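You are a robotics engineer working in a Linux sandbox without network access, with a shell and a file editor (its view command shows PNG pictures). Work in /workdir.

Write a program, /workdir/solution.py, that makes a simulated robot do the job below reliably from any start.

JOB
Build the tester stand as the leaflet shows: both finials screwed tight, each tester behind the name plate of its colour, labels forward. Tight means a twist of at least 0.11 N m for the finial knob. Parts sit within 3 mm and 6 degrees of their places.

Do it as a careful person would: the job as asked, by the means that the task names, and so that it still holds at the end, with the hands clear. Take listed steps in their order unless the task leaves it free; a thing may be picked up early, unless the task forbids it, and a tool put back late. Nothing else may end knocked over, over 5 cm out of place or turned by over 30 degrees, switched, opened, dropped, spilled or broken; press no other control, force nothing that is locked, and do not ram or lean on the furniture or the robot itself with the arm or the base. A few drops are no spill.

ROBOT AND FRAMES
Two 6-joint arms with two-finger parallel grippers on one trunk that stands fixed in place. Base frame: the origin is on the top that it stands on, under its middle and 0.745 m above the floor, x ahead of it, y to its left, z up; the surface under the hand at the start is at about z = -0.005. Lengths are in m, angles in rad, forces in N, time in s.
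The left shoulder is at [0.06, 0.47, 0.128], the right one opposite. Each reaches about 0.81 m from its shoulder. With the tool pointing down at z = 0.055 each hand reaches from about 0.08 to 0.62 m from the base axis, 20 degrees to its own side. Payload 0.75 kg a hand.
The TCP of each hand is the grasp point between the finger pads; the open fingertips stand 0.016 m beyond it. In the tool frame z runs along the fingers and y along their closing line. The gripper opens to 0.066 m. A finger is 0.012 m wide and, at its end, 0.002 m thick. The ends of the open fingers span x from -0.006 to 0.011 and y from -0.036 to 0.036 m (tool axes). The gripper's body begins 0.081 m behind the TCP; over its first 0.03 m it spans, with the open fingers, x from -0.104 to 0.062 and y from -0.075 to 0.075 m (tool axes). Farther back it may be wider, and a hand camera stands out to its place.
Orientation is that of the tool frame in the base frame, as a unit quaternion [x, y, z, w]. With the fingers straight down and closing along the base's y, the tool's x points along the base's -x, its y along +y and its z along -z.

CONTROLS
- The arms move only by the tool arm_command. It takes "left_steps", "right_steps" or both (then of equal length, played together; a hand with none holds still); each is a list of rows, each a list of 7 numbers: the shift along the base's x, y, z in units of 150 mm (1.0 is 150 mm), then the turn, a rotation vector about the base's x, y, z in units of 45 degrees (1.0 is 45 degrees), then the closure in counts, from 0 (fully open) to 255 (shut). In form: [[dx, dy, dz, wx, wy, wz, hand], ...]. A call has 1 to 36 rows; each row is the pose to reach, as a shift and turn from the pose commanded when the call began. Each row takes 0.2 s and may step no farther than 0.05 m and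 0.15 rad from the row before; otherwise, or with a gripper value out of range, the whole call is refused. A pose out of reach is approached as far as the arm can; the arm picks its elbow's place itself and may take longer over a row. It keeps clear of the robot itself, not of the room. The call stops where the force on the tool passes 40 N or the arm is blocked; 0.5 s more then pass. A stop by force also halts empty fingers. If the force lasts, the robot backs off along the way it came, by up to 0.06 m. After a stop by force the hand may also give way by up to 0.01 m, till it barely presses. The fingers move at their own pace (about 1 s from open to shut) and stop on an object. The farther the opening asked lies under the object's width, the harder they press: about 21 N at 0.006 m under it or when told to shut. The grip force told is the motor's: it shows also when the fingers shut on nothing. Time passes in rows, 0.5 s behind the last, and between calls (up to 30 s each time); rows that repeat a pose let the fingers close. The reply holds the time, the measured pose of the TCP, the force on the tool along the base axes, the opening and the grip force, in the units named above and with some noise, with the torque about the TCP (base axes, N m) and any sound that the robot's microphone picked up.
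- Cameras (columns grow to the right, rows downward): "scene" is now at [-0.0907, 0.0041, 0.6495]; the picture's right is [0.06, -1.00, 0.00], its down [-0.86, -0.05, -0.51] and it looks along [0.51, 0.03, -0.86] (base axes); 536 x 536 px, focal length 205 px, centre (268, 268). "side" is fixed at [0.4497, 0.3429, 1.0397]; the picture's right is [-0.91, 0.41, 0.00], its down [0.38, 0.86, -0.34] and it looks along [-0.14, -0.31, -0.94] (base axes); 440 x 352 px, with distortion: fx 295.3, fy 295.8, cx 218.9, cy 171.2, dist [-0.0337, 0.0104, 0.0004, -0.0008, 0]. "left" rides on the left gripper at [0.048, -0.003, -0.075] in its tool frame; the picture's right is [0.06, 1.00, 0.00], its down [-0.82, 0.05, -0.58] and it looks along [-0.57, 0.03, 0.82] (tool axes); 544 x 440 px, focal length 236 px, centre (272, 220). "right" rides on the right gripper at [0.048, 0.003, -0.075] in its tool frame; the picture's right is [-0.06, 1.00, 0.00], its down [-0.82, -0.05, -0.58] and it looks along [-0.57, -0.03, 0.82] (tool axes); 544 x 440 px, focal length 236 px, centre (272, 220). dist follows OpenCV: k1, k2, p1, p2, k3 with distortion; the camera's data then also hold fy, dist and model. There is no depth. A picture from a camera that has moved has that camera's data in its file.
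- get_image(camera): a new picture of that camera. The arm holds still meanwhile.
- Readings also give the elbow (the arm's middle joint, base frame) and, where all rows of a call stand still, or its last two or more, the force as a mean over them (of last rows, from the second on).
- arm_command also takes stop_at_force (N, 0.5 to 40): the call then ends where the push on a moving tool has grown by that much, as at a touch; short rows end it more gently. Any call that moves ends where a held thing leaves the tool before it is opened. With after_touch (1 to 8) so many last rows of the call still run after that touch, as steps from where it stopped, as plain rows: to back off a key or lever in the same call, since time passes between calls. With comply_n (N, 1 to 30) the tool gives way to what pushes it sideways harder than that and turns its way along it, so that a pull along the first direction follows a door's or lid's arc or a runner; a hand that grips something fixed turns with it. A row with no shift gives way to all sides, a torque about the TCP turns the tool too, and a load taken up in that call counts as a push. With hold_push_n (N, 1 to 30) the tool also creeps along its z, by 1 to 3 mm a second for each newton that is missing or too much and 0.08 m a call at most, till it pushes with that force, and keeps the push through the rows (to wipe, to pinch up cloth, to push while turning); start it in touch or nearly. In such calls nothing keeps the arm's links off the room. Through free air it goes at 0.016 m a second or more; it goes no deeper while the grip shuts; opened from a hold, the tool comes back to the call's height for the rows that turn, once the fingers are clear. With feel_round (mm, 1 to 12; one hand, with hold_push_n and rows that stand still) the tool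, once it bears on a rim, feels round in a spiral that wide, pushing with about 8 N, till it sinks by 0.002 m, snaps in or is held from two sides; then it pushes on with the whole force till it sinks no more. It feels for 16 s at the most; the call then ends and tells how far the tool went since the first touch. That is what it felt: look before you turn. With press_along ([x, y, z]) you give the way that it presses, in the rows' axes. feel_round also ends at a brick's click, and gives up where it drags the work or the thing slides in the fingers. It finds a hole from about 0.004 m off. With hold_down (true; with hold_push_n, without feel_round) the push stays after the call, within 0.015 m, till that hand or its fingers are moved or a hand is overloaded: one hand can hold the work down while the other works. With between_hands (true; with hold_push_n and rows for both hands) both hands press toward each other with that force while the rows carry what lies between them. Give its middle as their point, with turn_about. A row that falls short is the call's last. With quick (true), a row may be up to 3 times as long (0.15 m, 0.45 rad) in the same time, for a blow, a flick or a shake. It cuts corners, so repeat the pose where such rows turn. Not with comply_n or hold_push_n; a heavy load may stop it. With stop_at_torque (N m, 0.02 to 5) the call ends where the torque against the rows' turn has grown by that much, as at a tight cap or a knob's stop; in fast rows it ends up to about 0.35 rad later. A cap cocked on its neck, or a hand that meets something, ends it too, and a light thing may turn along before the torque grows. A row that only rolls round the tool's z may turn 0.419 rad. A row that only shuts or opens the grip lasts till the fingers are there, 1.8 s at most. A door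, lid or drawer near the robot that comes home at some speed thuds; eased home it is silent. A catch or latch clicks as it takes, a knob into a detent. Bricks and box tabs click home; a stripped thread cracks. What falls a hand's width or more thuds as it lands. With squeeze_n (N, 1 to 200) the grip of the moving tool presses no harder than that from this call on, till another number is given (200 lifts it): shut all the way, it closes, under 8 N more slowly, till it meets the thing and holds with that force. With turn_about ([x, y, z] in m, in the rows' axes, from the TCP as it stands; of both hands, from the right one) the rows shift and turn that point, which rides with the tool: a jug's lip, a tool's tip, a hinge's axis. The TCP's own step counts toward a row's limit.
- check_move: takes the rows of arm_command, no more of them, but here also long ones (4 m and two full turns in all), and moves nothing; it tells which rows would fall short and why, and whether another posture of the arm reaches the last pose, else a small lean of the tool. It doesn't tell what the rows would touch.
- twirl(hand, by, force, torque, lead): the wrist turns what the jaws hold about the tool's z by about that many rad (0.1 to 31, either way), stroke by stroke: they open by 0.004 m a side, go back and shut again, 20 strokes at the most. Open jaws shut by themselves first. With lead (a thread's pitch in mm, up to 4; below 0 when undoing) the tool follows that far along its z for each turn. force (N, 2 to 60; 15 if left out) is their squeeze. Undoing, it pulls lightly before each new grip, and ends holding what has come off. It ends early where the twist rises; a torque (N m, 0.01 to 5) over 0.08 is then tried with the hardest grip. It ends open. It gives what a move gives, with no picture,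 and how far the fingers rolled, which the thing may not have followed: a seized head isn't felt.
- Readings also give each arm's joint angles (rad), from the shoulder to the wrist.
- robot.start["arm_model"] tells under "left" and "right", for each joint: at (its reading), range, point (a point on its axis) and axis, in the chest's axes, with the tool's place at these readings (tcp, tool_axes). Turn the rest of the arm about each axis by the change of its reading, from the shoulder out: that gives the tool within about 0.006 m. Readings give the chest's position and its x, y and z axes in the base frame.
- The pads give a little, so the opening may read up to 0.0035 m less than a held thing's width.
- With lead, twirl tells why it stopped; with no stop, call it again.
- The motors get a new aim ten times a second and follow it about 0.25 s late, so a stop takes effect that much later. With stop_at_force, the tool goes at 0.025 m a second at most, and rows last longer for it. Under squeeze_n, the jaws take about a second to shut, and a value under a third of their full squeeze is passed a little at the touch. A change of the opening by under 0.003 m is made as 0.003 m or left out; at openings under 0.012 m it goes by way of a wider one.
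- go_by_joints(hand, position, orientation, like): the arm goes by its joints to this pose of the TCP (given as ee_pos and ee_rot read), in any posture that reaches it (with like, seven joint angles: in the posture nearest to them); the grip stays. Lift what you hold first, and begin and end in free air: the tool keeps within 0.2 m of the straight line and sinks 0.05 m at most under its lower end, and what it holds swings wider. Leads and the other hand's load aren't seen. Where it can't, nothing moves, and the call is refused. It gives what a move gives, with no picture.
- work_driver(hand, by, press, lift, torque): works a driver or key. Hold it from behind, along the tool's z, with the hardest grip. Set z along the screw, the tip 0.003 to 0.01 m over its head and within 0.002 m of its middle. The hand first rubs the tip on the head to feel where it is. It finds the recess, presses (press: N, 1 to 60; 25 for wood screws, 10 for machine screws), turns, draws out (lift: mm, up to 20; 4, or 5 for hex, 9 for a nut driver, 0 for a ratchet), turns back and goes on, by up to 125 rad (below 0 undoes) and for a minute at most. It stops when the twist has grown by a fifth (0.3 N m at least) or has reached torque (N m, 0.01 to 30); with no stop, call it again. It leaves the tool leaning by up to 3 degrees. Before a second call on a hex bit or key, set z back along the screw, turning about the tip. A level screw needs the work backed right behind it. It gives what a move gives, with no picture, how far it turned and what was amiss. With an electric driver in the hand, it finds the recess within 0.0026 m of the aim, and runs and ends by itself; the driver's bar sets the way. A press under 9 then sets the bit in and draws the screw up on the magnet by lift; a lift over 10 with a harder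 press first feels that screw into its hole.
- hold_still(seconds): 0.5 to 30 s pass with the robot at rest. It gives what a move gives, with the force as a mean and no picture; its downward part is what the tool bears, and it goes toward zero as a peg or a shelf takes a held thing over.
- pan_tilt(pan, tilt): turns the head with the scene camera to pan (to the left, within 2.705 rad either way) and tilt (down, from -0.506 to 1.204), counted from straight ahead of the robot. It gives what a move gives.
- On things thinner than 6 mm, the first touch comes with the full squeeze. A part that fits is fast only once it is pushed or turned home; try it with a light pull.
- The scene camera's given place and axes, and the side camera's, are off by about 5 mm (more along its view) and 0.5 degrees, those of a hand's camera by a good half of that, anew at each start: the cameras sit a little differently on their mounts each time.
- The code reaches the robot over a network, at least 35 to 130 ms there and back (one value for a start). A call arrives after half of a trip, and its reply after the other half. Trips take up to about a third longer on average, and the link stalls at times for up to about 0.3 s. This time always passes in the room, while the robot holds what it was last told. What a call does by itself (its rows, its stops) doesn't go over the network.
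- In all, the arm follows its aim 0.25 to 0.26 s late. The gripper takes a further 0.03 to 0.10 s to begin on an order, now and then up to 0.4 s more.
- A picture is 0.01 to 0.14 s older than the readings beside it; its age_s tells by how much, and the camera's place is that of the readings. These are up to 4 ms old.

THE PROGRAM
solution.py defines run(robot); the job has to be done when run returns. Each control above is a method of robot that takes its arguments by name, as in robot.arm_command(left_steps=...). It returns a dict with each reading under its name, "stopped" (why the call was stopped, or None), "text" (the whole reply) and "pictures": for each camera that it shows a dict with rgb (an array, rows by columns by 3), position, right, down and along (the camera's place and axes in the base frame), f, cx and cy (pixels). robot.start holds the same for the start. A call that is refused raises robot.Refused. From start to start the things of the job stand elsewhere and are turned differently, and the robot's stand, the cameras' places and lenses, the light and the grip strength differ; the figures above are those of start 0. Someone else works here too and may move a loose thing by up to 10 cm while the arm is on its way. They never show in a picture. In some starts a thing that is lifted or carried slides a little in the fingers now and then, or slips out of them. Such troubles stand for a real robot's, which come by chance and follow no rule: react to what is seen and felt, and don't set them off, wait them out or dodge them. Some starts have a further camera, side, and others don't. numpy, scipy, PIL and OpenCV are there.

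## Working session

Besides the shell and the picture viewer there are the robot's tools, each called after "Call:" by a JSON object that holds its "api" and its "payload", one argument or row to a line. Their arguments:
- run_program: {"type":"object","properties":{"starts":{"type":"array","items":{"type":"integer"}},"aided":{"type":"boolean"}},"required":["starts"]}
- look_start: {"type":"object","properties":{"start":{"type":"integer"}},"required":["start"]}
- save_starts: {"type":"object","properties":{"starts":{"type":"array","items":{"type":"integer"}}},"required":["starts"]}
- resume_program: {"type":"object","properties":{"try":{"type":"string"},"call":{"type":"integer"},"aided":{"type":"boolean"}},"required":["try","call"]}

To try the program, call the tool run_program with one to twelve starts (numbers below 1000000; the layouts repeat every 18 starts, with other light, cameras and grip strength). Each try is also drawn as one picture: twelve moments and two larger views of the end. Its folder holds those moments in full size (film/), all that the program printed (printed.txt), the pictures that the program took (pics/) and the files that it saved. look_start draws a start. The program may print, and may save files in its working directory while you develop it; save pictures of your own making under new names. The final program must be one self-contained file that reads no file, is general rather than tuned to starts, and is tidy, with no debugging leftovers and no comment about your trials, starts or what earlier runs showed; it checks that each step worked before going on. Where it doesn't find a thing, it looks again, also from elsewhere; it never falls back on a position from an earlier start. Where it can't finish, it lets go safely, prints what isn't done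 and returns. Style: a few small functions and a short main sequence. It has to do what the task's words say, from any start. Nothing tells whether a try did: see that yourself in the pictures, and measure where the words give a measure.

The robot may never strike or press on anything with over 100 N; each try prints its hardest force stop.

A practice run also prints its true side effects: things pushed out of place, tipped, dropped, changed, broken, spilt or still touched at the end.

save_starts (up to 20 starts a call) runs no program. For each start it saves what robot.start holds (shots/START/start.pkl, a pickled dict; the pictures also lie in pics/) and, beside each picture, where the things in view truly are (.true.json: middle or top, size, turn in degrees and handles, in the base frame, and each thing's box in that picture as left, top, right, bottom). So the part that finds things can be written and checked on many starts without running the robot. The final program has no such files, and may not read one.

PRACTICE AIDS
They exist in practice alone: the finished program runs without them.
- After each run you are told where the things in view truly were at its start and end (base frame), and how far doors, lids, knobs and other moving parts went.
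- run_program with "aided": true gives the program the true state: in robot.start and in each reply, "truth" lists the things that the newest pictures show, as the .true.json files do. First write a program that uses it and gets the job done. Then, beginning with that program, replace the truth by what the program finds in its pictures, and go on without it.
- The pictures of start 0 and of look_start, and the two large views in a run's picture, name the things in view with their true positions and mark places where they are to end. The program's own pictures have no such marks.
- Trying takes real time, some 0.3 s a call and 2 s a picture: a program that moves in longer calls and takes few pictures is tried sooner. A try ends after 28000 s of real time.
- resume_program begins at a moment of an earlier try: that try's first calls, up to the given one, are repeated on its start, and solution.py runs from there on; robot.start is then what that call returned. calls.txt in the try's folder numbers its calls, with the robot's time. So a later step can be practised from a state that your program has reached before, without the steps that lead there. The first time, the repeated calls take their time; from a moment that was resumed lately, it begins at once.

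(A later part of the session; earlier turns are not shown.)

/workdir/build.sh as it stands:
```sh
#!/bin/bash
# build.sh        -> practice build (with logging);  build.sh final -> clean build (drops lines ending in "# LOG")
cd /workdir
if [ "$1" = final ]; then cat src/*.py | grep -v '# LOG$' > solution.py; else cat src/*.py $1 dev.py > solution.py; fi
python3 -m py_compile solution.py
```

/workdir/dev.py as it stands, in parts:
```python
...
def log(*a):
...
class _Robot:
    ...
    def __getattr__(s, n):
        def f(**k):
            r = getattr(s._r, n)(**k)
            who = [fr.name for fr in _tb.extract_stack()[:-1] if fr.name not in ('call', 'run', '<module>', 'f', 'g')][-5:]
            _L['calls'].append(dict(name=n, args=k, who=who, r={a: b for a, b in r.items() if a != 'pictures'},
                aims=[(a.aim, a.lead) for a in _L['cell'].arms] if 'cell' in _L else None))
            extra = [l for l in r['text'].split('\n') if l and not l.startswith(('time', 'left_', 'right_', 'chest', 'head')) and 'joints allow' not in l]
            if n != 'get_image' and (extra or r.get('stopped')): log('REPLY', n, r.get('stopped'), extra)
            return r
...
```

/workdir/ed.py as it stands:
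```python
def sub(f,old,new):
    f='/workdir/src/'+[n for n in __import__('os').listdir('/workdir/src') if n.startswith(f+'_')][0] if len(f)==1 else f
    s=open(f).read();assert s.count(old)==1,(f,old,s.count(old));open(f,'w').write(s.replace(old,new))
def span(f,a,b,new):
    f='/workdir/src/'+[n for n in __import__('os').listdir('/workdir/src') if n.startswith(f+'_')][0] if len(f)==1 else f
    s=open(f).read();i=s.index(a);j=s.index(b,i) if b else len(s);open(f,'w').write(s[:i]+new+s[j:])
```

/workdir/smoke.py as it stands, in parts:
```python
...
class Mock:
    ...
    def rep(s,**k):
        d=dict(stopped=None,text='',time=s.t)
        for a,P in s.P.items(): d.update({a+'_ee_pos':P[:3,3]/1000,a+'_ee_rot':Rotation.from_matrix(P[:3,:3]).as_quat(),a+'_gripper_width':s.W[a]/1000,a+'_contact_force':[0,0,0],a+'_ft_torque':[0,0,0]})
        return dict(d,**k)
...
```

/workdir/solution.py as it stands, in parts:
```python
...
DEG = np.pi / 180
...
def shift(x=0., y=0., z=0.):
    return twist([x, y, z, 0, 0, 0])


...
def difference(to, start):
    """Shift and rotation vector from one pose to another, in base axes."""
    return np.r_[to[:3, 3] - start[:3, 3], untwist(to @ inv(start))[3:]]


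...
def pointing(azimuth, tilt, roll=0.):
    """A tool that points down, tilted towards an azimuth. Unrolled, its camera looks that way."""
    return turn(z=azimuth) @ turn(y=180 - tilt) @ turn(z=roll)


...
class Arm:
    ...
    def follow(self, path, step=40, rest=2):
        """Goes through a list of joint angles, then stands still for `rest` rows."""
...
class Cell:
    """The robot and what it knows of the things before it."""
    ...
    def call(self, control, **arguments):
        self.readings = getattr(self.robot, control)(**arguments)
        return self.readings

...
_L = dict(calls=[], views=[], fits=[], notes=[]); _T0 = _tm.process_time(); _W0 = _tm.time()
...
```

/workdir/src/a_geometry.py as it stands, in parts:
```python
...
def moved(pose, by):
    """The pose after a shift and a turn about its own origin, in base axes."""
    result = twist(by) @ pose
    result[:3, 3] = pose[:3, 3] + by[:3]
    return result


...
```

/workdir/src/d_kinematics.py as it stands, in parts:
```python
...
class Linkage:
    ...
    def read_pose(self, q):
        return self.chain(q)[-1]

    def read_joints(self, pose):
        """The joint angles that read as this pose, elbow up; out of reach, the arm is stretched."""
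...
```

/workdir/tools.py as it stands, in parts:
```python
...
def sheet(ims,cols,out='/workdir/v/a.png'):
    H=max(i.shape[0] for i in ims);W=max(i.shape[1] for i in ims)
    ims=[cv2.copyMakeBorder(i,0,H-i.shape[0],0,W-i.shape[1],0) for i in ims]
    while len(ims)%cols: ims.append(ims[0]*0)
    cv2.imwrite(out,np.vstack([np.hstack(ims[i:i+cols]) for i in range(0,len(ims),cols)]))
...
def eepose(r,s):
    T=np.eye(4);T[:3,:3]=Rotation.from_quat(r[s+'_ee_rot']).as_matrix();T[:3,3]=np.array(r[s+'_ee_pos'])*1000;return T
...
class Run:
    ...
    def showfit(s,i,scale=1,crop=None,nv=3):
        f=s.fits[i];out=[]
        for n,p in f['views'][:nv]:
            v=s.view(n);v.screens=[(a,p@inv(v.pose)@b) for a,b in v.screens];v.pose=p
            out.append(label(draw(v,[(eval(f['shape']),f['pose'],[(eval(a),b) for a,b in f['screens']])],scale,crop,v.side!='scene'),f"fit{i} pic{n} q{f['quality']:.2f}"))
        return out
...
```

```bash
cd /workdir && cat > lg.sh <<'E'
#!/bin/bash
# lg.sh run start from to [extra-exclude-regex]
grep -v -E "sight_plinth|colour|survey|${5:-zzzz}" /workdir/runs/$(printf %03d $1)_start$2/log.txt | awk -F'[][]' -v a=$3 -v b=$4 '$2>=a && $2<=b' | sed -E 's/ +/ /g; s/\[ /[/g; s/ \]/]/g; s/-?0\. /0 /g; s/np.float64|array//g; s/ moved / /; s/\(the readings.*measured one//' | cut -c1-${W:-190}
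E
chmod +x lg.sh; ./lg.sh 13 4 53 420 'fit .* (track|confirm)|lifted'
```

```text
[53] SEEN plinth | display plinth [0 0 0.] tilt 0 err [0 0 0.] yaw err -0.0
[59] gripped plinth 19.6 [-0.12 0.2 -1.04 0.06 -0.02 -0.55]
[64] fit 117 check_hold PLINTH q 0.83 n 117 [-1.47 -4.46 -1.46 -5.65 2.72 -0.06]
[64] HELD plinth | display plinth [0 0 0.] tilt 6 err [35.3 -159.6 16.1] yaw err -11.8
[65] hover [0.18 -0.76 5.52 -0.24 -0.14 0.36]
[66] down -6 [-0.16 -1.62 -1.37 -0.56 -0.1 0.31] [0.0, 3.7, 1.4]
[71] SEEN plinth | display plinth [0 0 0.] tilt 0 err [0 0 0.] yaw err -0.0
[71] placed plinth [-0.27 -2.07 -1.45 0 0 0.19]
[71] plinth spot [175. 15. -7.44] -96.0 435.0565490557726 433.31557581427995
[71] plan riser 22 34 ((18.2), 12)
[71] move left ((0, 0, 37), 0, 56, 180) 18.2 18.2 [199.6 10.4 16.11] 1.0
[73] SEEN riser | riser [-356. 156.6 16.] tilt 0 err [-1.6 -1.5 1.4] yaw err 0.9
[78] gripped riser 55.5 [-0.51 -0.03 -0.22 0.34 -0.29 -0.2]
[82] fit 121 check_hold RISER q 0.81 n 315 [-0.63 0.96 -0.54 -0.1 0.34 -0.06]
[82] HELD riser | riser [-0.2 25.1 50.] tilt 1 err [-0.6 -0.2 -0.4] yaw err 0.7
[86] hover [0.09 -0.24 10.72 -0.32 0.01 -0.01]
[88] down -6 [0.53 0.21 3.03 -0.49 -0.12 -0.06] [0.4, 1.4, 12.9]
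[93] SEEN riser | riser [0.8 25.2 27.] tilt 0 err [-0.8 0 -0.1] yaw err -0.1
[93] placed riser [0.19 -0.06 -0.09 -0.11 0.01 -0.11]
[93] plan left post 21 42 ((18.325), 3)
[93] move right ((0, 0, 150), 30, 22, 0) 18.3 18.3 [255.78 117.45 -2.54] 1.0
[96] SEEN left post | display post [104.6 330.4 87.] tilt 0 err [-3.4 1.3 0.9] yaw err -0.4
[106] gripped left post 21.5 [-0.83 0.41 -0.55 0.14 -0.22 0.28]
[110] fit 126 check_hold POST q 0.73 n 386 [0.15 -1.13 1.45 -0.14 -0.06 0.93]
[110] HELD left post | display post [-108.2 66.8 124.] tilt 1 err [-1.7 0.3 1.4] yaw err 1.2
[111] hover [0.16 0.07 30.64 0.1 0.1 -0.14]
[115] down 0 [1.49 -0.11 4.38 0.77 -0.05 -0.12] [1.4, 3.1, 0.7]
[120] SEEN left post | display post [-110.6 70.6 89.] tilt 0 err [-2.1 -0.2 -0.3] yaw err 0.1
[120] placed left post [0.48 0.6 0.25 -0.03 0.01 0.1]
[120] plan right post 30 43 ((20.2), 0)
[120] move right ((0, 0, 150), 15, 22, 0) 20.2 20.2 [232.95 -105.38 -2.54] 1.0
[123] SEEN right post | display post [249.9 368.2 87.] tilt 0 err [-3.8 2.1 1.3] yaw err -0.8
[128] gripped right post 21.5 [0.5 -0.2 -1.36 -0.09 -0.13 0.15]
[131] REPLY arm_command None ['right hand out of reach, approached as far as the arm can: row 14 (row 14: joint 5 at its end (1 is at the shoulder); short by 0.005 m and 0.035 rad)']
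[133] fit 131 check_hold POST q 0.64 n 430 [-0.13 2.38 1.52 0.74 -0.43 1.43]
[133] HELD right post | display post [116.7 66.4 135.] tilt 1 err [-0.4 0.5 0.8] yaw err 0.9
[138] hover [-0.22 -0.28 30.77 -0.27 0.01 0.04]
[143] down -6 [-0.11 0.43 1.58 0.53 -0.22 0.1] [1.1, 4.5, 11.6]
[148] SEEN right post | display post [113.4 69.1 89.] tilt 0 err [-0.3 0.2 -0.4] yaw err -0.6
[148] placed right post [-0.49 -1.01 0.08 0.02 -0.16 -1.63]
[148] plan header card 40 34 ((18.325), 8)
[148] move left ((0, 0, 62), -15, 3, 180) 18.3 18.3 [244.24 5.48 114.14] 1.0
[151] SEEN header card | header card [-368.3 227.8 24.] tilt 0 err [-1.2 -0.8 0.4] yaw err 1.8
[155] gripped header card 1.9 [-1.47 0.09 -2.22 0.28 0.46 -0.07]
[159] fit 136 check_hold HEADER q 0.81 n 246 [-2.77 -9.48 9.74 -9. 2.24 0.5]
[159] HELD header card | header card [-1.1 70.2 227.] tilt 1 err [4.3 0.2 14.2] yaw err 1.0
[167] hover [0.37 -0.32 79.29 -0.48 -0.48 -0.15]
[179] down -9 [0.53 2.31 -8.66 -0.53 -0.44 -0.06] [-3.9, 3.4, -0.5]
[184] SEEN header card | header card [-18.2 70.7 123.] tilt 53 err [18.2 1.9 18.8] yaw err 0.4
[184] placed header card [2.57 -0.27 -0.15 0 0 1.43]
[184] plan finial of the left post 7 2 (-inf, 0)
[184] move right ((0, 0, 10), 0, 24, 0) 13.8 9.4 [133.92 -93.71 23.87] 1.0
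[187] SEEN finial of the left post | tester [173.9 203.9 42.] tilt 0 err [-32.9 -72.7 -32.5] yaw err 95.9
[191] gripped finial of the left post 24.1 [-0.66 -0.34 0.37 0.1 0.06 -0.34]
[193] TROUBLE no free way for the right arm ['run', 'bring', 'place', 'travel', 'route']
[198] fit 141 check_hold FINIAL q 0.58 n 56 [-0.42 1.28 0.27 -0.19 4.23 -0.54]
[198] HELD finial of the left post | display post [113.4 69.1 89.] tilt 0 err [-4.3 -96.4 -43.9] yaw err 127.4
[199] hover [-0.28 -1.07 4.3 -0.02 -0.11 -0.08]
[200] down -6 [0.6 -0.38 0.99 0.37 -0.27 -0.1] [0.2, -2.7, 15.4]
[205] SEEN finial of the left post | display post [113.4 69.1 89.] tilt 0 err [-2.6 -98.5 -61.4] yaw err 126.9
[205] placed finial of the left post [0.61 -0.83 1.62 0 0 -0.]
[205] plan finial of the left post 15 2 ((13.66056797733006), 0)
[205] move left ((0, 0, 10), 0, 24, 0) 13.5 13.7 [256.43 117.07 187.42] 1.0
[210] SEEN finial of the left post | display post [113.4 69.1 89.] tilt 0 err [-2.6 -98.4 -61.7] yaw err 126.9
[222] gripped finial of the left post 23.6 [0.07 3.1 -5.03 1.06 -0.3 -0.4]
[223] REPLY arm_command stopped in row 7 (left hand): the held thing left the tool; the commanded pose is now the measured one ['stopped in row 7 (left hand): the held thing left the tool; t
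[223] TROUBLE the left arm was stopped (stopped in row 7 (left hand): the held thing left the tool; the commanded pose is now the measured one) ['run', 'bring', 'pick', 'slide', 'follow']
[226] REPLY arm_command None ['left hand out of reach, approached as far as the arm can: row 6 (row 6: the arm is stretched; short by 0.003 m and 0.0 rad)']
[235] plan finial of the left post 14 2 ((14.258711245665564), 2)
[235] move left ((0, 0, 13), 0, 24, 0) 14.2 14.3 [255.87 117.27 186.56] 1.0
[239] SEEN finial of the left post | display plinth [0 0 0.] tilt 0 err [107.4 -31. 26.8] yaw err 95.8
[249] gripped finial of the left post 23.6 [0.51 -2.29 0.16 -0.2 -0.25 0.08]
[254] fit 153 check_hold FINIAL q 0.45 n 54 [1.52 1.99 1.9 1.08 0.17 -0.09]
[254] HELD finial of the left post | display post [-112.6 70.5 89.] tilt 1 err [-1.2 0.8 126.4] yaw err 179.9
[261] hover [0.14 -0.18 13.75 0.21 0.09 0.08]
[262] down 3 [0.12 -1.14 10.33 -0.96 -0.66 -0.23] [1.1, -3.0, 14.4]
[263] REPLY twirl None ['fingers rolled: 12.043', 'strokes: 6']
[264] REPLY twirl None ['fingers rolled: 3.019', 'strokes: 5']
[265] REPLY twirl the twist at the wrist rose to the torque asked for ['fingers rolled: 0.349', 'strokes: 2', 'stopped: the twist at the wrist rose to the torque asked for']
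[270] SEEN finial of the left post | display post [-113.9 69.5 89.] tilt 1 err [-0.4 -0.1 106.2] yaw err -179.9
[270] placed finial of the left post [-0.86 1.63 5.9 0 -0.01 0.]
[270] plan finial of the left post 2 2 ((15.324479285487467), 1)
[270] move left ((0, 0, 13), 0, 24, 0) 18.2 15.3 [257.6 116.77 187.22] 1.0
[272] SEEN finial of the left post | display post [-113.9 69.5 89.] tilt 1 err [-0.5 0.7 108.8] yaw err -179.9
[278] gripped finial of the left post 23.2 [-0.35 0.38 -1.12 0.82 -0.1 -0.15]
[282] fit 162 check_hold FINIAL q 0.42 n 52 [-0.82 0.5 -0.14 1.42 0.25 -0.2]
[282] HELD finial of the left post | display post [-116. 70.3 115.] tilt 3 err [4.4 2.7 108.5] yaw err 179.2
[285] REPLY arm_command stopped in row 3 (left hand): the force on the tool passed its limit at 44 N ']
[285] TROUBLE the left arm was stopped (stopped in row 3 (left hand): the force on the tool passed its limit at 44 N ) ['bring', 'place', 'lower', 'settle', 'follow']
[286] REPLY arm_command None ['stops so far: 1, the hardest at 44 N']
[287] REPLY arm_command None ['stops so far: 1, the hardest at 44 N']
[288] REPLY arm_command None ['stops so far: 1, the hardest at 44 N']
[289] fit 165 check_hold FINIAL q 0.32 n 62 [3.16 -2.56 4.01 -0.74 -0.59 -0.13]
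[289] HELD finial of the left post | display post [-120.1 70.8 115.] tilt 4 err [6.4 2. 96.] yaw err 178.8
[290] REPLY arm_command None ['stops so far: 1, the hardest at 44 N']
[291] REPLY arm_command None ['stops so far: 1, the hardest at 44 N']
[292] REPLY arm_command None ['stops so far: 1, the hardest at 44 N']
[293] REPLY arm_command None ['stops so far: 1, the hardest at 44 N']
[294] REPLY arm_command stopped in row 5 (left hand): the force on the tool passed its limit at 43 N ']
[294] TROUBLE the left arm was stopped (stopped in row 5 (left hand): the force on the tool passed its limit at 43 N ) ['bring', 'place', 'lower', 'settle', 'follow']
[295] REPLY arm_command None ['stops so far: 2, the hardest at 44 N']
[296] REPLY arm_command None ['stops so far: 2, the hardest at 44 N']
[297] REPLY arm_command None ['stops so far: 2, the hardest at 44 N']
[298] fit 168 check_hold FINIAL q 0.39 n 63 [-0.38 -3.64 9.27 -1.46 1.19 0.09]
[298] HELD finial of the left post | display post [-121. 69.7 119.] tilt 5 err [11.5 2.6 105.] yaw err 178.8
[299] REPLY arm_command None ['stops so far: 2, the hardest at 44 N']
[300] REPLY arm_command None ['stops so far: 2, the hardest at 44 N']
[301] REPLY arm_command stopped in row 6 (left hand): the force on the tool passed its limit at 40 N ']
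[301] TROUBLE the left arm was stopped (stopped in row 6 (left hand): the force on the tool passed its limit at 40 N ) ['bring', 'place', 'lower', 'settle', 'follow']
[302] REPLY arm_command None ['stops so far: 3, the hardest at 44 N']
[303] REPLY arm_command None ['stops so far: 3, the hardest at 44 N']
[304] REPLY arm_command None ['stops so far: 3, the hardest at 44 N']
[305] fit 171 check_hold FINIAL q 0.28 n 55 [1.33 1.55 0.73 2.36 0.56 0.01]
[305] HELD finial of the left post | display post [-131. 69.7 109.] tilt 9 err [17.7 2.7 104.4] yaw err 178.3
[306] REPLY arm_command None ['stops so far: 3, the hardest at 44 N']
[307] REPLY arm_command None ['stops so far: 3, the hardest at 44 N']
[308] REPLY arm_command None ['stops so far: 3, the hardest at 44 N']
[309] REPLY arm_command None ['stops so far: 3, the hardest at 44 N']
[310] REPLY arm_command None ['stops so far: 3, the hardest at 44 N']
[311] REPLY arm_command None ['stops so far: 3, the hardest at 44 N']
[312] REPLY arm_command None ['stops so far: 3, the hardest at 44 N']
[313] REPLY arm_command None ['stops so far: 3, the hardest at 44 N']
[313] hover [0.99 -0.63 15.62 -0.25 -0.17 -0.1]
[314] REPLY arm_command None ['stops so far: 3, the hardest at 44 N']
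[315] REPLY arm_command None ['stops so far: 3, the hardest at 44 N']
[315] down -6 [2.41 -1.65 -2.04 -0.8 -0.77 0.] [2.1, -2.2, 7.5]
[316] REPLY twirl the grip shut on nothing ['stops so far: 3, the hardest at 44 N', 'fingers rolled: 0.14', 'strokes: 1', 'stopped: the grip shut on nothing']
[317] REPLY arm_command None ['stops so far: 3, the hardest at 44 N']
[318] REPLY arm_command None ['stops so far: 3, the hardest at 44 N']
[319] REPLY arm_command None ['stops so far: 3, the hardest at 44 N']
[320] REPLY arm_command None ['stops so far: 3, the hardest at 44 N']
[321] SEEN finial of the left post | riser [0.5 24.2 27.] tilt 0 err [-114.7 43.5 162.] yaw err -29.9
[321] placed finial of the left post [-2.71 1.75 -0.29 0 0 -0.]
[321] TROUBLE the finial of the left post could not be put in its place ['_run_code', '<module>', 'run', 'run', 'bring']
[321] plan finial of the right post 0 2 (-inf, 0)
[321] TROUBLE no hand can bring the finial of the right post to its place ['<module>', 'run', 'run', 'bring', 'plan']
[321] plan finial of the right post 0 2 (-inf, 0)
[321] TROUBLE no hand can bring the finial of the right post to its place ['<module>', 'run', 'run', 'bring', 'plan']
[321] plan finial of the right post 0 2 (-inf, 0)
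[321] TROUBLE no hand can bring the finial of the right post to its place ['<module>', 'run', 'run', 'bring', 'plan']
[321] plan finial of the right post 0 2 (-inf, 0)
[321] TROUBLE no hand can bring the finial of the right post to its place ['<module>', 'run', 'run', 'bring', 'plan']
[321] plan finial of the right post 0 2 (-inf, 0)
[321] TROUBLE no hand can bring the finial of the right post to its place ['<module>', 'run', 'run', 'bring', 'plan']
[321] plan finial of the right post 0 2 (-inf, 0)
[321] TROUBLE no hand can bring the finial of the right post to its place ['<module>', 'run', 'run', 'bring', 'plan']
[321] plan finial of the right post 0 2 (-inf, 0)
[321] TROUBLE no hand can bring the finial of the right post to its place ['<module>', 'run', 'run', 'bring', 'plan']
[321] plan finial of the right post 0 2 (-inf, 0)
[321] TROUBLE no hand can bring the finial of the right post to its place ['<module>', 'run', 'run', 'bring', 'plan']
[321] TROUBLE the finial of the right post could not be put in its place ['_run_code', '<module>', 'run', 'run', 'bring']
[321] plan purple plate 18 6 ((13.219586290490385), 8)
[321] move left ((0, 0, 22), -15, 40, 270) 13.9 13.2 [174.1 -52.1 42.62] 1.0
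[322] REPLY arm_command None ['stops so far: 3, the hardest at 44 N']
[323] SEEN purple plate | name plate [-345.9 76.3 2.] tilt 0 err [1.2 2.1 0.9] yaw err 0.2
[324] REPLY arm_command None ['stops so far: 3, the hardest at 44 N']
[325] REPLY arm_command None ['stops so far: 3, the hardest at 44 N']
[326] REPLY arm_command None ['stops so far: 3, the hardest at 44 N']
[327] REPLY arm_command None ['stops so far: 3, the hardest at 44 N']
[328] REPLY arm_command None ['stops so far: 3, the hardest at 44 N']
[329] REPLY arm_command None ['stops so far: 3, the hardest at 44 N']
[329] gripped purple plate 39.0 [0.69 0.11 -1.89 -0.69 -0.26 0.16]
[330] REPLY arm_command None ['stops so far: 3, the hardest at 44 N']
[331] REPLY arm_command None ['stops so far: 3, the hardest at 44 N']
[332] REPLY arm_command None ['stops so far: 3, the hardest at 44 N']
[333] REPLY arm_command None ['stops so far: 3, the hardest at 44 N']
[334] fit 178 check_hold PLATE q 0.59 n 117 [0.86 1.02 1.89 0.82 0.81 -0.05]
[334] HELD purple plate | name plate [64.5 7.8 77.] tilt 1 err [-0.7 -0.1 2.3] yaw err -0.1
[335] REPLY arm_command None ['stops so far: 3, the hardest at 44 N']
[335] hover [-0.4 -0.1 16.22 -0.12 -0.03 -0.32]
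[336] REPLY arm_command None ['stops so far: 3, the hardest at 44 N']
[337] REPLY arm_command None ['stops so far: 3, the hardest at 44 N']
[337] down -6 [0.67 0.62 2.79 -0.73 -0.5 -0.4] [-0.7, 5.4, 8.8]
[338] REPLY arm_command None ['stops so far: 3, the hardest at 44 N']
[339] REPLY arm_command None ['stops so far: 3, the hardest at 44 N']
[340] REPLY arm_command None ['stops so far: 3, the hardest at 44 N']
[341] REPLY arm_command None ['stops so far: 3, the hardest at 44 N']
[342] SEEN purple plate | name plate [64.7 5.8 49.] tilt 1 err [0.5 -0.8 -0.5] yaw err -0.3
[342] placed purple plate [0.56 -0.66 -0.57 0 0 -0.17]
[342] plan blue plate 12 6 (-inf, 0)
[342] move left ((0, 0, 22), 15, 40, 90) 13.3 9.0 [110.85 94.32 12.95] 1.0
[343] REPLY arm_command None ['stops so far: 3, the hardest at 44 N']
[344] REPLY arm_command None ['stops so far: 3, the hardest at 44 N']
[345] SEEN blue plate | name plate [-372.6 5.1 2.] tilt 0 err [-0.6 4.7 1.6] yaw err -0.6
[346] REPLY arm_command None ['stops so far: 3, the hardest at 44 N']
[347] REPLY arm_command None ['stops so far: 3, the hardest at 44 N']
[348] REPLY arm_command None ['stops so far: 3, the hardest at 44 N']
[349] REPLY arm_command None ['stops so far: 3, the hardest at 44 N']
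[350] REPLY arm_command None ['stops so far: 3, the hardest at 44 N']
[350] gripped blue plate 38.8 [-0.41 0.07 -0.37 -0.09 0.53 -0.27]
[351] REPLY arm_command None ['stops so far: 3, the hardest at 44 N']
[352] REPLY arm_command None ['stops so far: 3, the hardest at 44 N']
[353] REPLY arm_command None ['stops so far: 3, the hardest at 44 N']
[354] REPLY arm_command None ['stops so far: 3, the hardest at 44 N']
[355] fit 184 check_hold PLATE q 0.65 n 116 [1.47 0.08 -0.49 -0.18 -0.89 -0.12]
[355] HELD blue plate | name plate [-75.8 -73.3 45.] tilt 0 err [-0.3 0.9 -1.] yaw err -0.1
[356] REPLY arm_command None ['stops so far: 3, the hardest at 44 N']
[356] hover [0.29 -0.22 15.98 -0.12 -0.02 0.42]
[357] REPLY arm_command None ['stops so far: 3, the hardest at 44 N']
[358] REPLY arm_command None ['stops so far: 3, the hardest at 44 N']
[358] down -6 [1.35 -0.77 -0.73 -0.37 -0.36 0.29] [-1.4, 0.5, 11.7]
[359] REPLY arm_command None ['stops so far: 3, the hardest at 44 N']
[360] REPLY arm_command None ['stops so far: 3, the hardest at 44 N']
[361] REPLY arm_command None ['stops so far: 3, the hardest at 44 N']
[362] REPLY arm_command None ['stops so far: 3, the hardest at 44 N']
[363] SEEN blue plate | name plate [-74.9 -72.2 20.] tilt 0 err [0 0.5 -0.4] yaw err 0.0
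[363] placed blue plate [0.22 -0.19 -0.41 0 0 0.01]
[363] plan blue plate 19 6 ((12.952299330566694), 4)
[363] move left ((0, 0, 22), -15, 40, 270) 13.4 13.0 [187.52 74.66 42.34] 1.0
[364] REPLY arm_command None ['stops so far: 3, the hardest at 44 N']
[365] REPLY arm_command None ['stops so far: 3, the hardest at 44 N']
[366] SEEN blue plate | name plate [-74.9 -72.2 20.] tilt 0 err [-0.4 3.2 -0.8] yaw err 0.2
[367] REPLY arm_command None ['stops so far: 3, the hardest at 44 N']
[368] REPLY arm_command None ['stops so far: 3, the hardest at 44 N']
[369] REPLY arm_command None ['stops so far: 3, the hardest at 44 N']
[370] REPLY arm_command None ['stops so far: 3, the hardest at 44 N']
[371] REPLY arm_command None ['stops so far: 3, the hardest at 44 N']
[372] REPLY arm_command None ['stops so far: 3, the hardest at 44 N']
[373] REPLY arm_command None ['stops so far: 3, the hardest at 44 N']
[374] REPLY arm_command None ['stops so far: 3, the hardest at 44 N']
[375] REPLY arm_command None ['stops so far: 3, the hardest at 44 N']
[376] REPLY arm_command None ['stops so far: 3, the hardest at 44 N']
[377] REPLY arm_command None ['stops so far: 3, the hardest at 44 N']
[378] REPLY arm_command None ['stops so far: 3, the hardest at 44 N']
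[378] gripped blue plate 38.8 [0.43 0.53 -0.72 0.17 -0.06 0.07]
[379] REPLY arm_command None ['stops so far: 3, the hardest at 44 N']
[380] REPLY arm_command None ['stops so far: 3, the hardest at 44 N']
[381] REPLY arm_command None ['stops so far: 3, the hardest at 44 N']
[382] REPLY arm_command None ['stops so far: 3, the hardest at 44 N']
[383] fit 191 check_hold PLATE q 0.62 n 116 [2.47 -0.15 0.49 1.13 9.36 0.13]
[383] HELD blue plate | name plate [-66.7 3. 77.] tilt 1 err [1.6 7.7 -1.2] yaw err -0.0
[384] REPLY arm_command None ['stops so far: 3, the hardest at 44 N']
[385] REPLY arm_command None ['stops so far: 3, the hardest at 44 N']
[385] hover [0.45 0.43 15.15 -0.25 -0.97 0.26]
[386] REPLY arm_command None ['stops so far: 3, the hardest at 44 N']
[386] down 5 [0.7 -0.12 10.14 -0.36 -1.26 0.09] [-1.4, 4.0, 12.1]
[387] REPLY arm_command None ['stops so far: 3, the hardest at 44 N']
[388] fit 194 check_hold PLATE q 0.64 n 76 [-2.27 0.11 -4.67 0.23 2.64 -0.63]
[388] HELD blue plate | name plate [-61.4 0.6 78.] tilt 10 err [1.7 6. -5.] yaw err -0.5
[389] REPLY arm_command None ['stops so far: 3, the hardest at 44 N']
[390] REPLY arm_command None ['stops so far: 3, the hardest at 44 N']
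[391] REPLY arm_command None ['stops so far: 3, the hardest at 44 N']
[392] REPLY arm_command None ['stops so far: 3, the hardest at 44 N']
[393] REPLY arm_command None ['stops so far: 3, the hardest at 44 N']
[394] REPLY arm_command None ['stops so far: 3, the hardest at 44 N']
[394] hover [-0.02 0.17 13.86 0.28 -0.27 -0.19]
[395] REPLY arm_command None ['stops so far: 3, the hardest at 44 N']
[396] REPLY arm_command None ['stops so far: 3, the hardest at 44 N']
[396] down -6 [-0.58 2.51 5.45 0.18 -1. -0.52] [-3.3, 6.1, 19.7]
[397] REPLY arm_command None ['stops so far: 3, the hardest at 44 N']
[398] REPLY arm_command None ['stops so far: 3, the hardest at 44 N']
[399] REPLY arm_command None ['stops so far: 3, the hardest at 44 N']
[400] REPLY arm_command None ['stops so far: 3, the hardest at 44 N']
[401] TROUBLE the blue plate is not where it was ['run', 'run', 'bring', 'place', 'look_again']
[402] REPLY arm_command None ['stops so far: 3, the hardest at 44 N']
[403] REPLY arm_command None ['stops so far: 3, the hardest at 44 N']
[405] REPLY arm_command None ['stops so far: 3, the hardest at 44 N']
[407] REPLY arm_command None ['stops so far: 3, the hardest at 44 N']
[408] plan blue plate 0 6 (-inf, 0)
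[408] TROUBLE no hand can bring the blue plate to its place ['<module>', 'run', 'run', 'bring', 'plan']
[408] plan blue plate 0 6 (-inf, 0)
[408] TROUBLE no hand can bring the blue plate to its place ['<module>', 'run', 'run', 'bring', 'plan']
[408] plan blue plate 0 6 (-inf, 0)
[408] TROUBLE no hand can bring the blue plate to its place ['<module>', 'run', 'run', 'bring', 'plan']
[408] plan blue plate 0 6 (-inf, 0)
[408] TROUBLE no hand can bring the blue plate to its place ['<module>', 'run', 'run', 'bring', 'plan']
[408] plan blue plate 0 6 (-inf, 0)
[408] TROUBLE no hand can bring the blue plate to its place ['<module>', 'run', 'run', 'bring', 'plan']
[408] plan blue plate 0 6 (-inf, 0)
[408] TROUBLE no hand can bring the blue plate to its place ['<module>', 'run', 'run', 'bring', 'plan']
[408] TROUBLE the blue plate could not be put in its place ['_run_code', '<module>', 'run', 'run', 'bring']
[408] plan green plate 15 14 ((13.056849769990627), 1)
[408] move left ((0, 0, 22), 0, 40, 90) 13.2 13.1 [95.3 -55.08 12.98] 1.0
[409] REPLY arm_command None ['stops so far: 3, the hardest at 44 N']
[410] SEEN green plate | name plate [-416. 63.9 2.] tilt 0 err [-0.1 5.6 1.7] yaw err -0.8
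[411] REPLY arm_command None ['stops so far: 3, the hardest at 44 N']
[412] REPLY arm_command None ['stops so far: 3, the hardest at 44 N']
[413] REPLY arm_command None ['stops so far: 3, the hardest at 44 N']
[413] gripped green plate 38.8 [-0.23 -0.26 -1.17 0.03 -0.3 -0.29]
[414] REPLY arm_command None ['stops so far: 3, the hardest at 44 N']
[415] REPLY arm_command None ['stops so far: 3, the hardest at 44 N']
[416] REPLY arm_command None ['stops so far: 3, the hardest at 44 N']
[417] REPLY arm_command None ['stops so far: 3, the hardest at 44 N']
[418] fit 204 check_hold PLATE q 0.69 n 116 [0.12 -0.69 0.72 -0.95 -1.35 -0.17]
[418] HELD green plate | name plate [75. -72.6 46.] tilt 0 err [0.5 -1. 0.9] yaw err -0.1
[419] REPLY arm_command None ['stops so far: 3, the hardest at 44 N']
[420] REPLY arm_command None ['stops so far: 3, the hardest at 44 N']
[420] hover [0.36 0.48 13.56 -0.01 0.12 0.18]
```

```bash
cd /workdir
python3 - <<'E'
from ed import *
sub('dev.py',"('time', 'left_', 'right_', 'chest', 'head')","('time', 'left_', 'right_', 'chest', 'head', 'stops so far', 'stopped')")
E
cat > t9.py <<'E'
# t9.py run start from to: joint level trace
from tools import *
r=Run(*sys.argv[1:3]);pq={}
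for n in range(int(sys.argv[3]),int(sys.argv[4])+1):
    c=r.calls[n-1]
    if c['name']!='arm_command': continue
    s=list(c['args'])[0][:-6];i=s=='right';L=r.links[i];P=eepose(c['r'],s);q=L.read_joints(P)
    a0,lead=c['aims'][i];a1=L.read_joints(moved(L.read_pose(a0),np.array(c['args'][s+'_steps'][-1][:6])*np.repeat([150,np.pi/4],3)))
    f=lambda v:' '.join('%4.0f'%(x*1e3) for x in v)
    if s in pq: print(n,c['who'][-2][:6],len(c['args'][s+'_steps']),'want',f(a1-lead-pq[s]),'| daim',f(a1-a0),'| dq',f(q-pq[s]),'|',P[:3,3].round(1),c['r'][s+'_contact_force'][2])
    else: print(q)
    pq[s]=q
E
python3 t9.py 13 4 209 222; python3 t9.py 13 4 365 378; python3 t9.py 13 4 158 170; head -5 runs/013_start0/log.txt | cut -c1-300
cat > t6.py <<'E'
from tools import *
r=Run(13,4)
ims=[]
for n,w in((366,'confirm'),(383,'check_hold'),(159,'check_hold'),(270,'confirm'),(272,'confirm'),(254,'check_hold')):
    i=[i for i,f in enumerate(r.fits) if f['n']==n and f['who']==w][0];ims+=r.showfit(i,2 if n!=159 else 1,420)
sheet(ims,3)
E
python3 t6.py
```

```text
[-1.42  0.93  0.54 -0.05  1.75  1.18]
211 slide 5 want   -3  -49  147   11 -136  -12 | daim   -8  -71  147   11 -136  -18 | dq    1  -49  161    6 -142   -9 | [137.  -84.7  73.3] -0.1
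212 settle 6 want   -0    0  -15   -7    7    1 | daim   -0    1  -33  -10   11    2 | dq   -1   -7  -16    1    0   -5 | [137.3 -88.1  81.7] -2.7
213 settle 6 want   -0   -0   15   -5   -5    6 | daim   -0   -1   33   -5   -9   10 | dq   -0   -0   20   -7   -9   10 | [135.4 -86.1  75.9] 0.4
214 slide 6 want   -3   14   74   12  -85   -8 | daim   -8   36   74   15  -86  -14 | dq   -4    1  102    9  -94   -4 | [134.3 -83.   44.6] 1.0
215 settle 4 want    0    0    0    6  -17   -5 | daim    0    0    0    6  -17   -5 | dq   -3    0    1   11  -12  -12 | [135.3 -85.   44.1] 0.2
216 settle 5 want    4   13  -28   -8   21    8 | daim   10   13  -46  -11   25   14 | dq    1   15  -50  -12   24    9 | [134.1 -90.6  50.9] -1.1
217 settle 7 want    0    3   13   13    4   -5 | daim    0    3   31   16    4   -9 | dq    1    2   25   13   -1   -1 | [136.3 -84.7  42.4] 1.1
218 settle 7 want    0   -2   -7   -3    1   -2 | daim    0   -8  -25   -4    1   -4 | dq   -1    4  -30   -0   11   -7 | [136.5 -88.8  48.7] -0.9
219 settle 7 want    0    1    8   -1    3    5 | daim    0    7   26   -1    3    9 | dq    0   -2   33   -0  -15   -1 | [136.  -84.5  40.3] 5.1
220 settle 8 want    0   -3  -12   -1    6    6 | daim    0  -14  -30   -2    6    7 | dq    0   -1  -36   -3   18    8 | [136.  -89.   51.5] -0.2
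221 settle 9 want    0    3   15    2   -5   -2 | daim    0   12   33    3   -8   -3 | dq    0    0   36   -1  -13    7 | [135.1 -83.4  40.6] 2.1
222 pick 8 want   -0    2  -21    3    8   -9 | daim    0    0   -0    0    0   -0 | dq    0    0   -0    4    1   -2 | [136.  -83.2  40.6] 1.3
[-1.58  0.15  1.84  0.25  1.23  1.53]
367 slide 6 want   18   10   84   16 -146  -28 | daim   28   10   84   16 -146  -28 | dq   26    3   94    7 -149  -27 | [110.4 109.4  72.3] 1.9
368 settle 6 want   -8    7  -10    9    3   -1 | daim  -18    7  -28    9    6   -1 | dq  -15    7  -18   15    6  -13 | [107.5 103.9  74.9] -0.2
369 settle 6 want    7   -0    7   -6   -3   11 | daim   17   -1   25   -9   -5   17 | dq   10    0   21   -6  -16   13 | [109.7 108.5  69. ] 0.7
370 settle 9 want    0   -6   -6   -4    1   -0 | daim    0  -28  -24   -4    1   -0 | dq    1   -9  -17   -7   10    7 | [109.4 104.1  76.7] -3.1
371 settle 9 want    0    6    6   -2   -1   -1 | daim    0   28   24   -2   -2   -2 | dq   -1    8   12    3   -3   -7 | [109.5 107.9  70.7] 2.4
372 settle 3 want    0   -0    0   -1   -8    1 | daim    0   -0    0   -1   -8    1 | dq   -0   -0    3   -1  -11    2 | [108.9 106.8  69.8] 2.6
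373 slide 6 want    8   58   30   24  -78  -29 | daim    8   58   30   27  -78  -34 | dq    7   53   32   18  -83  -26 | [112.3 105.6  42.4] 1.9
374 settle 3 want    0    0   -0    9    3   -6 | daim    0    0   -0    9    6   -6 | dq   -1    5   -1   10   12  -10 | [113.9 107.8  41.4] 2.1
375 settle 3 want    0    0    0    1   -9    1 | daim    0    0    0    1  -11    2 | dq    3    3   -2   -2   -2    2 | [114.7 107.2  40.6] 0.6
376 settle 3 want    0    0    0   -5   -6    7 | daim    0    0    0   -7   -6   12 | dq   -0   -1    1    0  -17    2 | [114.1 104.2  40.5] 2.1
377 settle 3 want    0   -0   -0   -3    9    4 | daim    0   -0   -0   -4   13    4 | dq    0    0    0   -2   11    2 | [114.2 106.6  40.4] 0.5
378 pick 8 want    0   -0   -0   -0    0    0 | daim    0   -0   -0   -0    0    0 | dq    0   -1   -0   -0    1    0 | [114.2 106.6  40.7] 0.6
[-1.12  0.36  0.97 -0.17  1.63 -2.64]
160 slide 8 want  -41   98 -104  100  131  -10 | daim  -51  120 -122  103  135  -16 | dq  -42   87  -97   92  116   -1 | [240.9  14.9 248. ] -2.5
161 settle 4 want    0   -5   20   11   -9   -8 | daim    0  -22   38   11  -13   -8 | dq   -0   -1   30   20  -10   -5 | [243.5  18.1 239.1] 2.6
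162 settle 4 want    0    6  -27   -8   16   -4 | daim    0   23  -45  -11   20   -4 | dq   -1    1  -27  -10   18   -3 | [241.3  17.2 246.7] -4.9
163 settle 4 want    0   -3   14    4  -14   -1 | daim    0  -15   32    5  -18   -1 | dq    1   -0   17   -2  -17   -3 | [242.1  16.1 241.9] 4.0
164 settle 4 want    0    3  -13    3   12    3 | daim    0   14  -31    4   16    5 | dq   -1    2  -22    6   16   -1 | [242.6  16.5 247.4] -5.0
165 settle 4 want    0   -4   18   -1  -12    3 | daim    0  -20   36   -1  -16    7 | dq    0   -0    4   -1   -1    3 | [242.6  16.7 246.4] 2.7
166 settle 3 want    0   -3   13   -1   -9    0 | daim    0   -8   13   -2   -9    0 | dq    0   -2   20    0  -12    4 | [242.4  17.1 241.3] 4.8
167 settle 4 want    0    3  -15   -1   10   -4 | daim    0   16  -33   -2   14   -8 | dq   -0    2  -17   -0    9   -1 | [242.6  16.5 245.4] -3.9
168 slide 6 want    0  -13   59    0  -47    1 | daim   -0  -27   76    1  -52    6 | dq    0  -23   74    3  -57    1 | [242.6  17.8 234.7] 6.3
169 slide 5 want   -0    4   19   -2  -18    1 | daim   -0    8   34   -1  -28    2 | dq   -2   -4   47    1  -39    1 | [241.9  17.1 222.6] 4.1
170 slide 3 want    2    3    4   -3   -6    1 | daim    3    2   32   -0  -27    2 | dq    0   -0   28   -4  -27    1 | [241.5  15.9 214.4] 5.1
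[3] REPLY arm_command None ['left hand out of reach, approached as far as the arm can: row 1 (row 1: the arm is stretched; short by 0.012 m and 0.0 rad)']
[3] Traceback (most recent call last):
  File "solution.py", line 1299, in run
    try: _run(_Robot(robot))
         ~~~~^^^^^^^^^^^^^^^
```

View /workdir/v/a.png

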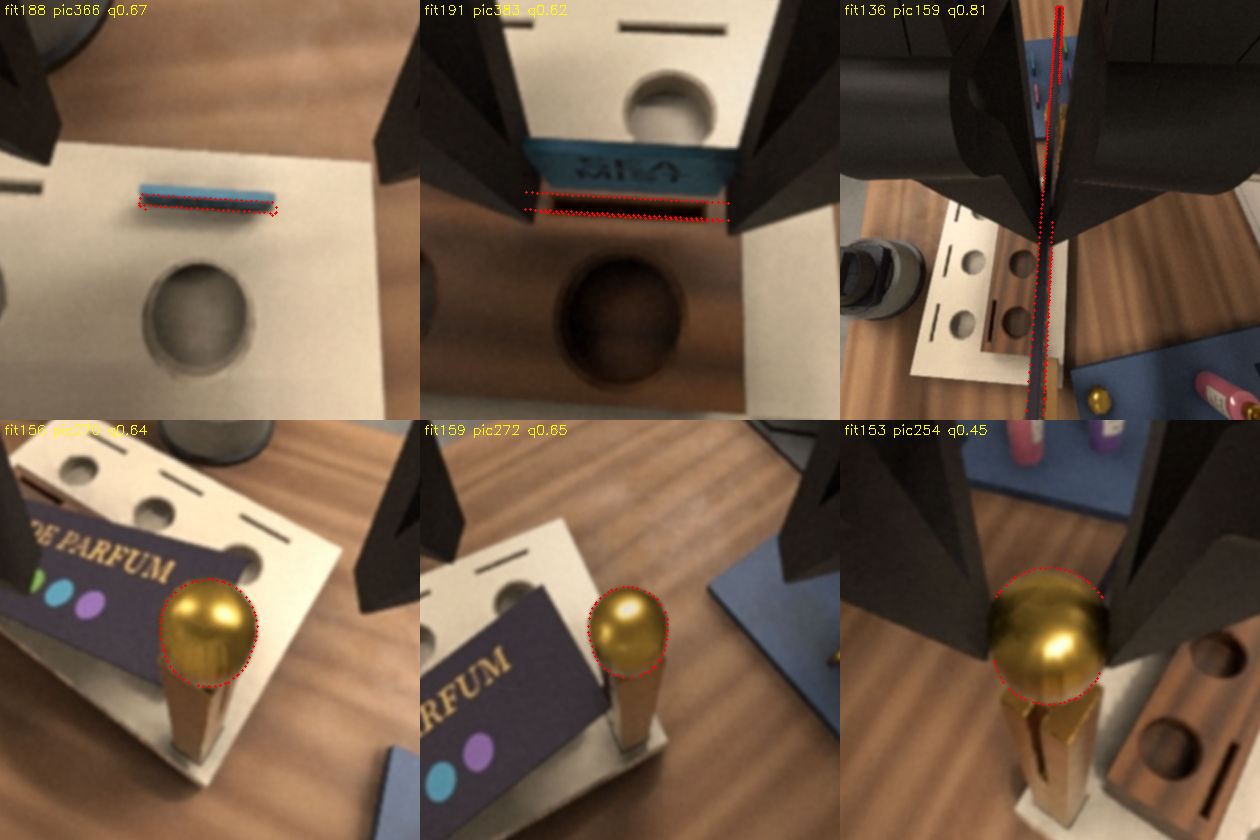

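```bash
cd /workdir && cat > x_noise.py <<'E'
_run = None
def _run(robot):
    cell = Cell(robot)
    a = cell.arms[0]
    a.follow([a.links.read_joints(shift(250,200,250)@pointing(-50,10))])
    def go(tag, rows, **k):
        cell.call("arm_command", left_steps=[(np.array(r, float)/np.repeat([150,45*DEG],3)).tolist()+[0] for r in rows], **k)
        _L['notes'].append((tag, a.reading, a.q, rows[-1]))
    Z=np.zeros(6);N=16
    for i in range(N): go('z-1', [[0,0,-1,0,0,0]]*3)
    for i in range(N): go('z-1 tinyrot', [[0,0,-1,1e-4,1e-4,1e-4]]*3)
    for i in range(N): go('z-1 ramp', [[0,0,-j/4,0,0,0] for j in (1,2,3,4)])
    for i in range(N): go('z-1 long', [[0,0,-1,0,0,0]]*8)
    for i in range(N): go('z-.3', [[0,0,-.3,0,0,0]]*3)
    for i in range(N): go('z+4', [[0,0,4,0,0,0]]*3)
    for j,d in((4,4e-3),(3,4e-3),(5,4e-3),(4,-1e-3),(0,3e-3)):
        for i in range(N):
            q=a.q; go('q%d %g'%(j+1,d), [difference(a.links.read_pose(q+np.eye(6)[j]*d),a.links.read_pose(q))]*3)
    for j in range(6):
        for i in range(N):
            q=a.q; m=difference(a.links.read_pose(q+np.eye(6)[j]*.03),a.links.read_pose(q)) if i%2==0 else -m
            go('alt q%d'%(j+1), [m*s for s in(.33,.66,1,1,1)])
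E
./build.sh && cat x_noise.py >> solution.py && echo OK; cat > t5.py <<'E'
from tools import *
import itertools
r=Run(*sys.argv[1:3])
for tag,g in itertools.groupby(r.notes,key=lambda n:n[0]):
    g=list(g)[4:];D=np.array([difference(n[1],g[0][1])*[1,1,1,1e3,1e3,1e3] for n in g]);Q=np.array([n[2] for n in g])*1e3;t=np.arange(len(g))
    A=np.c_[t**0,t,t%2] if 'alt' in tag else np.c_[t**0,t,(t-5.5)**2]
    f=lambda X:(np.linalg.lstsq(A,X,rcond=None)[0],(X-A@np.linalg.lstsq(A,X,rcond=None)[0]).std(0)*1.15)
    print('%-12s'%tag,'sd',f(D)[1].round(1),'q sd',f(Q)[1].round(1),'slope',f(Q)[0][2 if 'alt' in tag else 1].round(1))
E
```

```text
OK
```

Call:
{"api": "run_program", "payload": {
  "starts": [4],
  "aided": true
}}

```text
start 4: the program ran to its end; ended at 378 s after 273 calls; force stops 0; side effects: none; picture: runs/014_start4/film.png
truly, at the start (base frame, m): display plinth middle [0.327, 0.064, 0.008], turned -84.0 degrees; riser middle [0.357, 0.353, 0.024], turned -86.0 degrees; display post middle [0.49, -0.121, 0.095], turned -80.0 degrees; display post middle [0.515, -0.269, 0.095], turned -80.0 degrees; header card middle [0.429, 0.359, 0.032], turned -86.0 degrees; name plate middle [0.288, 0.275, 0.01], turned -86.0 degrees; tester middle [0.371, -0.258, 0.05], turned -45.0 degrees; name plate middle [0.221, 0.302, 0.01], turned -86.0 degrees; tester middle [0.416, -0.134, 0.05], turned -55.0 degrees; name plate middle [0.277, 0.419, 0.01], turned -86.0 degrees; tester middle [0.441, -0.282, 0.05], turned -70.0 degrees; name plate middle [0.214, 0.382, 0.01], turned -86.0 degrees; tester middle [0.443, -0.215, 0.05], turned 110.0 degrees; name plate middle [0.282, 0.347, 0.01], turned -86.0 degrees; tester middle [0.358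, -0.179, 0.05], turned -95.0 degrees; blotter cup middle [0.522, -0.385, 0.007], turned 11.0 degrees
truly, at the end (base frame, m): display plinth middle [0.327, 0.064, 0.008], turned -84.0 degrees; riser middle [0.357, 0.353, 0.024], turned -86.0 degrees; display post middle [0.49, -0.121, 0.095], turned -80.0 degrees; display post middle [0.515, -0.269, 0.095], turned -80.0 degrees; header card middle [0.429, 0.359, 0.032], turned -86.0 degrees; name plate middle [0.288, 0.275, 0.01], turned -86.0 degrees; tester middle [0.371, -0.258, 0.05], turned -45.0 degrees; name plate middle [0.221, 0.302, 0.01], turned -86.0 degrees; tester middle [0.416, -0.134, 0.05], turned -55.0 degrees; name plate middle [0.277, 0.419, 0.01], turned -86.0 degrees; tester middle [0.441, -0.282, 0.05], turned -70.0 degrees; name plate middle [0.214, 0.382, 0.01], turned -86.0 degrees; tester middle [0.443, -0.215, 0.05], turned 110.0 degrees; name plate middle [0.282, 0.347, 0.01], turned -86.0 degrees; tester middle [0.358, -0.179, 0.05], turned -95.0 degrees; blotter cup middle [0.522, -0.385, 0.007], turned 11.0 degrees
```

```bash
cd /workdir && python3 t5.py 14 4 | tr -s ' '
```

```text
z-1 sd [0.2 0.1 0.5 1.4 0.8 0.4] q sd [0.4 0.6 1.4 0.4 1.9 0.3] slope [-0.1 -0.1 3.1 -0. -3.2 0.1]
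z-1 tinyrot sd [0. 0.2 0.4 1. 0.8 0. ] q sd [0.5 0.4 1.3 0.5 1.6 0.5] slope [-0.1 0. 3.1 0. -2.8 -0.1]
z-1 ramp sd [0.1 0.1 0.4 1.3 0.9 0.2] q sd [0.5 0.7 1.4 0.5 1.9 0.4] slope [-0. -0. 2.7 0.1 -3.2 0. ]
z-1 long sd [0.1 0.1 0.2 1.2 0.4 0.1] q sd [0.7 0.8 0.6 1. 0.8 1. ] slope [ 0.2 -0.1 3.2 -0.3 -3.7 0.2]
z-.3 sd [0.2 0.3 0.4 0.3 0.7 0. ] q sd [0.4 0.8 1.9 0.5 1.2 0.5] slope [-0. 0.2 0.8 0. -1.1 -0. ]
z+4 sd [0.2 0.2 0.6 1. 0.6 0. ] q sd [0.4 0.6 2. 0.7 1.3 0.5] slope [ -0. -0.1 -13.2 0. 13.5 -0.1]
q5 0.004 sd [0.4 0.4 0.3 2. 1.7 0.7] q sd [0.5 0.5 0.8 1. 2.5 0.8] slope [-0.1 0. -0.6 0.3 4.2 -0.2]
q4 0.004 sd [0.7 0.5 0.2 2.4 4.1 0.9] q sd [0.5 0.7 0.6 4.2 2.1 1. ] slope [ 0. -0.3 0. 3.8 -0.2 0.3]
q6 0.004 sd [0.4 0.3 0.1 1.7 2.5 2.5] q sd [0.4 0.4 0.5 1.3 2.8 2.6] slope [ 0. 0.1 -0.1 -0.1 -0.1 4.5]
q5 -0.001 sd [0.1 0.2 0.1 1.5 0.9 0.1] q sd [0.1 0.3 0.2 0.2 1.7 0.1] slope [ 0. -0.1 0.1 -0.1 -1. -0. ]
q1 0.003 sd [0.5 0.4 0.1 1.5 1.5 3.1] q sd [2.3 0.5 0.6 1.5 1.2 1.2] slope [ 2.5 0. -0.1 0.2 0.1 -0.5]
alt q1 sd [0.6 0.4 0.1 2.9 1.4 1.9] q sd [2.7 0.6 0.7 2. 2.9 2.7] slope [-21.6 -1.1 1.3 1.9 -1.6 -2.1]
alt q2 sd [0.2 0.4 1. 4.8 3.2 1. ] q sd [0.7 3. 1. 1. 3.3 1.4] slope [ 0.1 -12.5 0.2 0.1 1. 0.1]
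alt q3 sd [0.4 0.5 1. 2.1 2.8 1.4] q sd [0.8 1.1 3.1 1.6 2.1 1.8] slope [ 0.7 0.7 -17.5 -2. 1. 1.4]
alt q4 sd [0.5 0.2 0.2 1.2 3.3 1.4] q sd [0.5 0.6 0.5 2.4 2.5 1.4] slope [ 0.8 0.2 -0.7 -24.1 0.8 1.3]
alt q5 sd [0.3 0.3 0.1 1.5 1.6 0.3] q sd [0.6 0.5 0.7 1.2 1.8 0.6] slope [ 0.3 0.4 -0.6 -1.1 -22.9 0.4]
alt q6 sd [0.3 0.5 0.1 2.8 1.5 3.2] q sd [0.7 0.5 0.7 1.9 2.7 3.5] slope [ -0.7 -0.1 0.1 1.1 0.2 -16.4]
```

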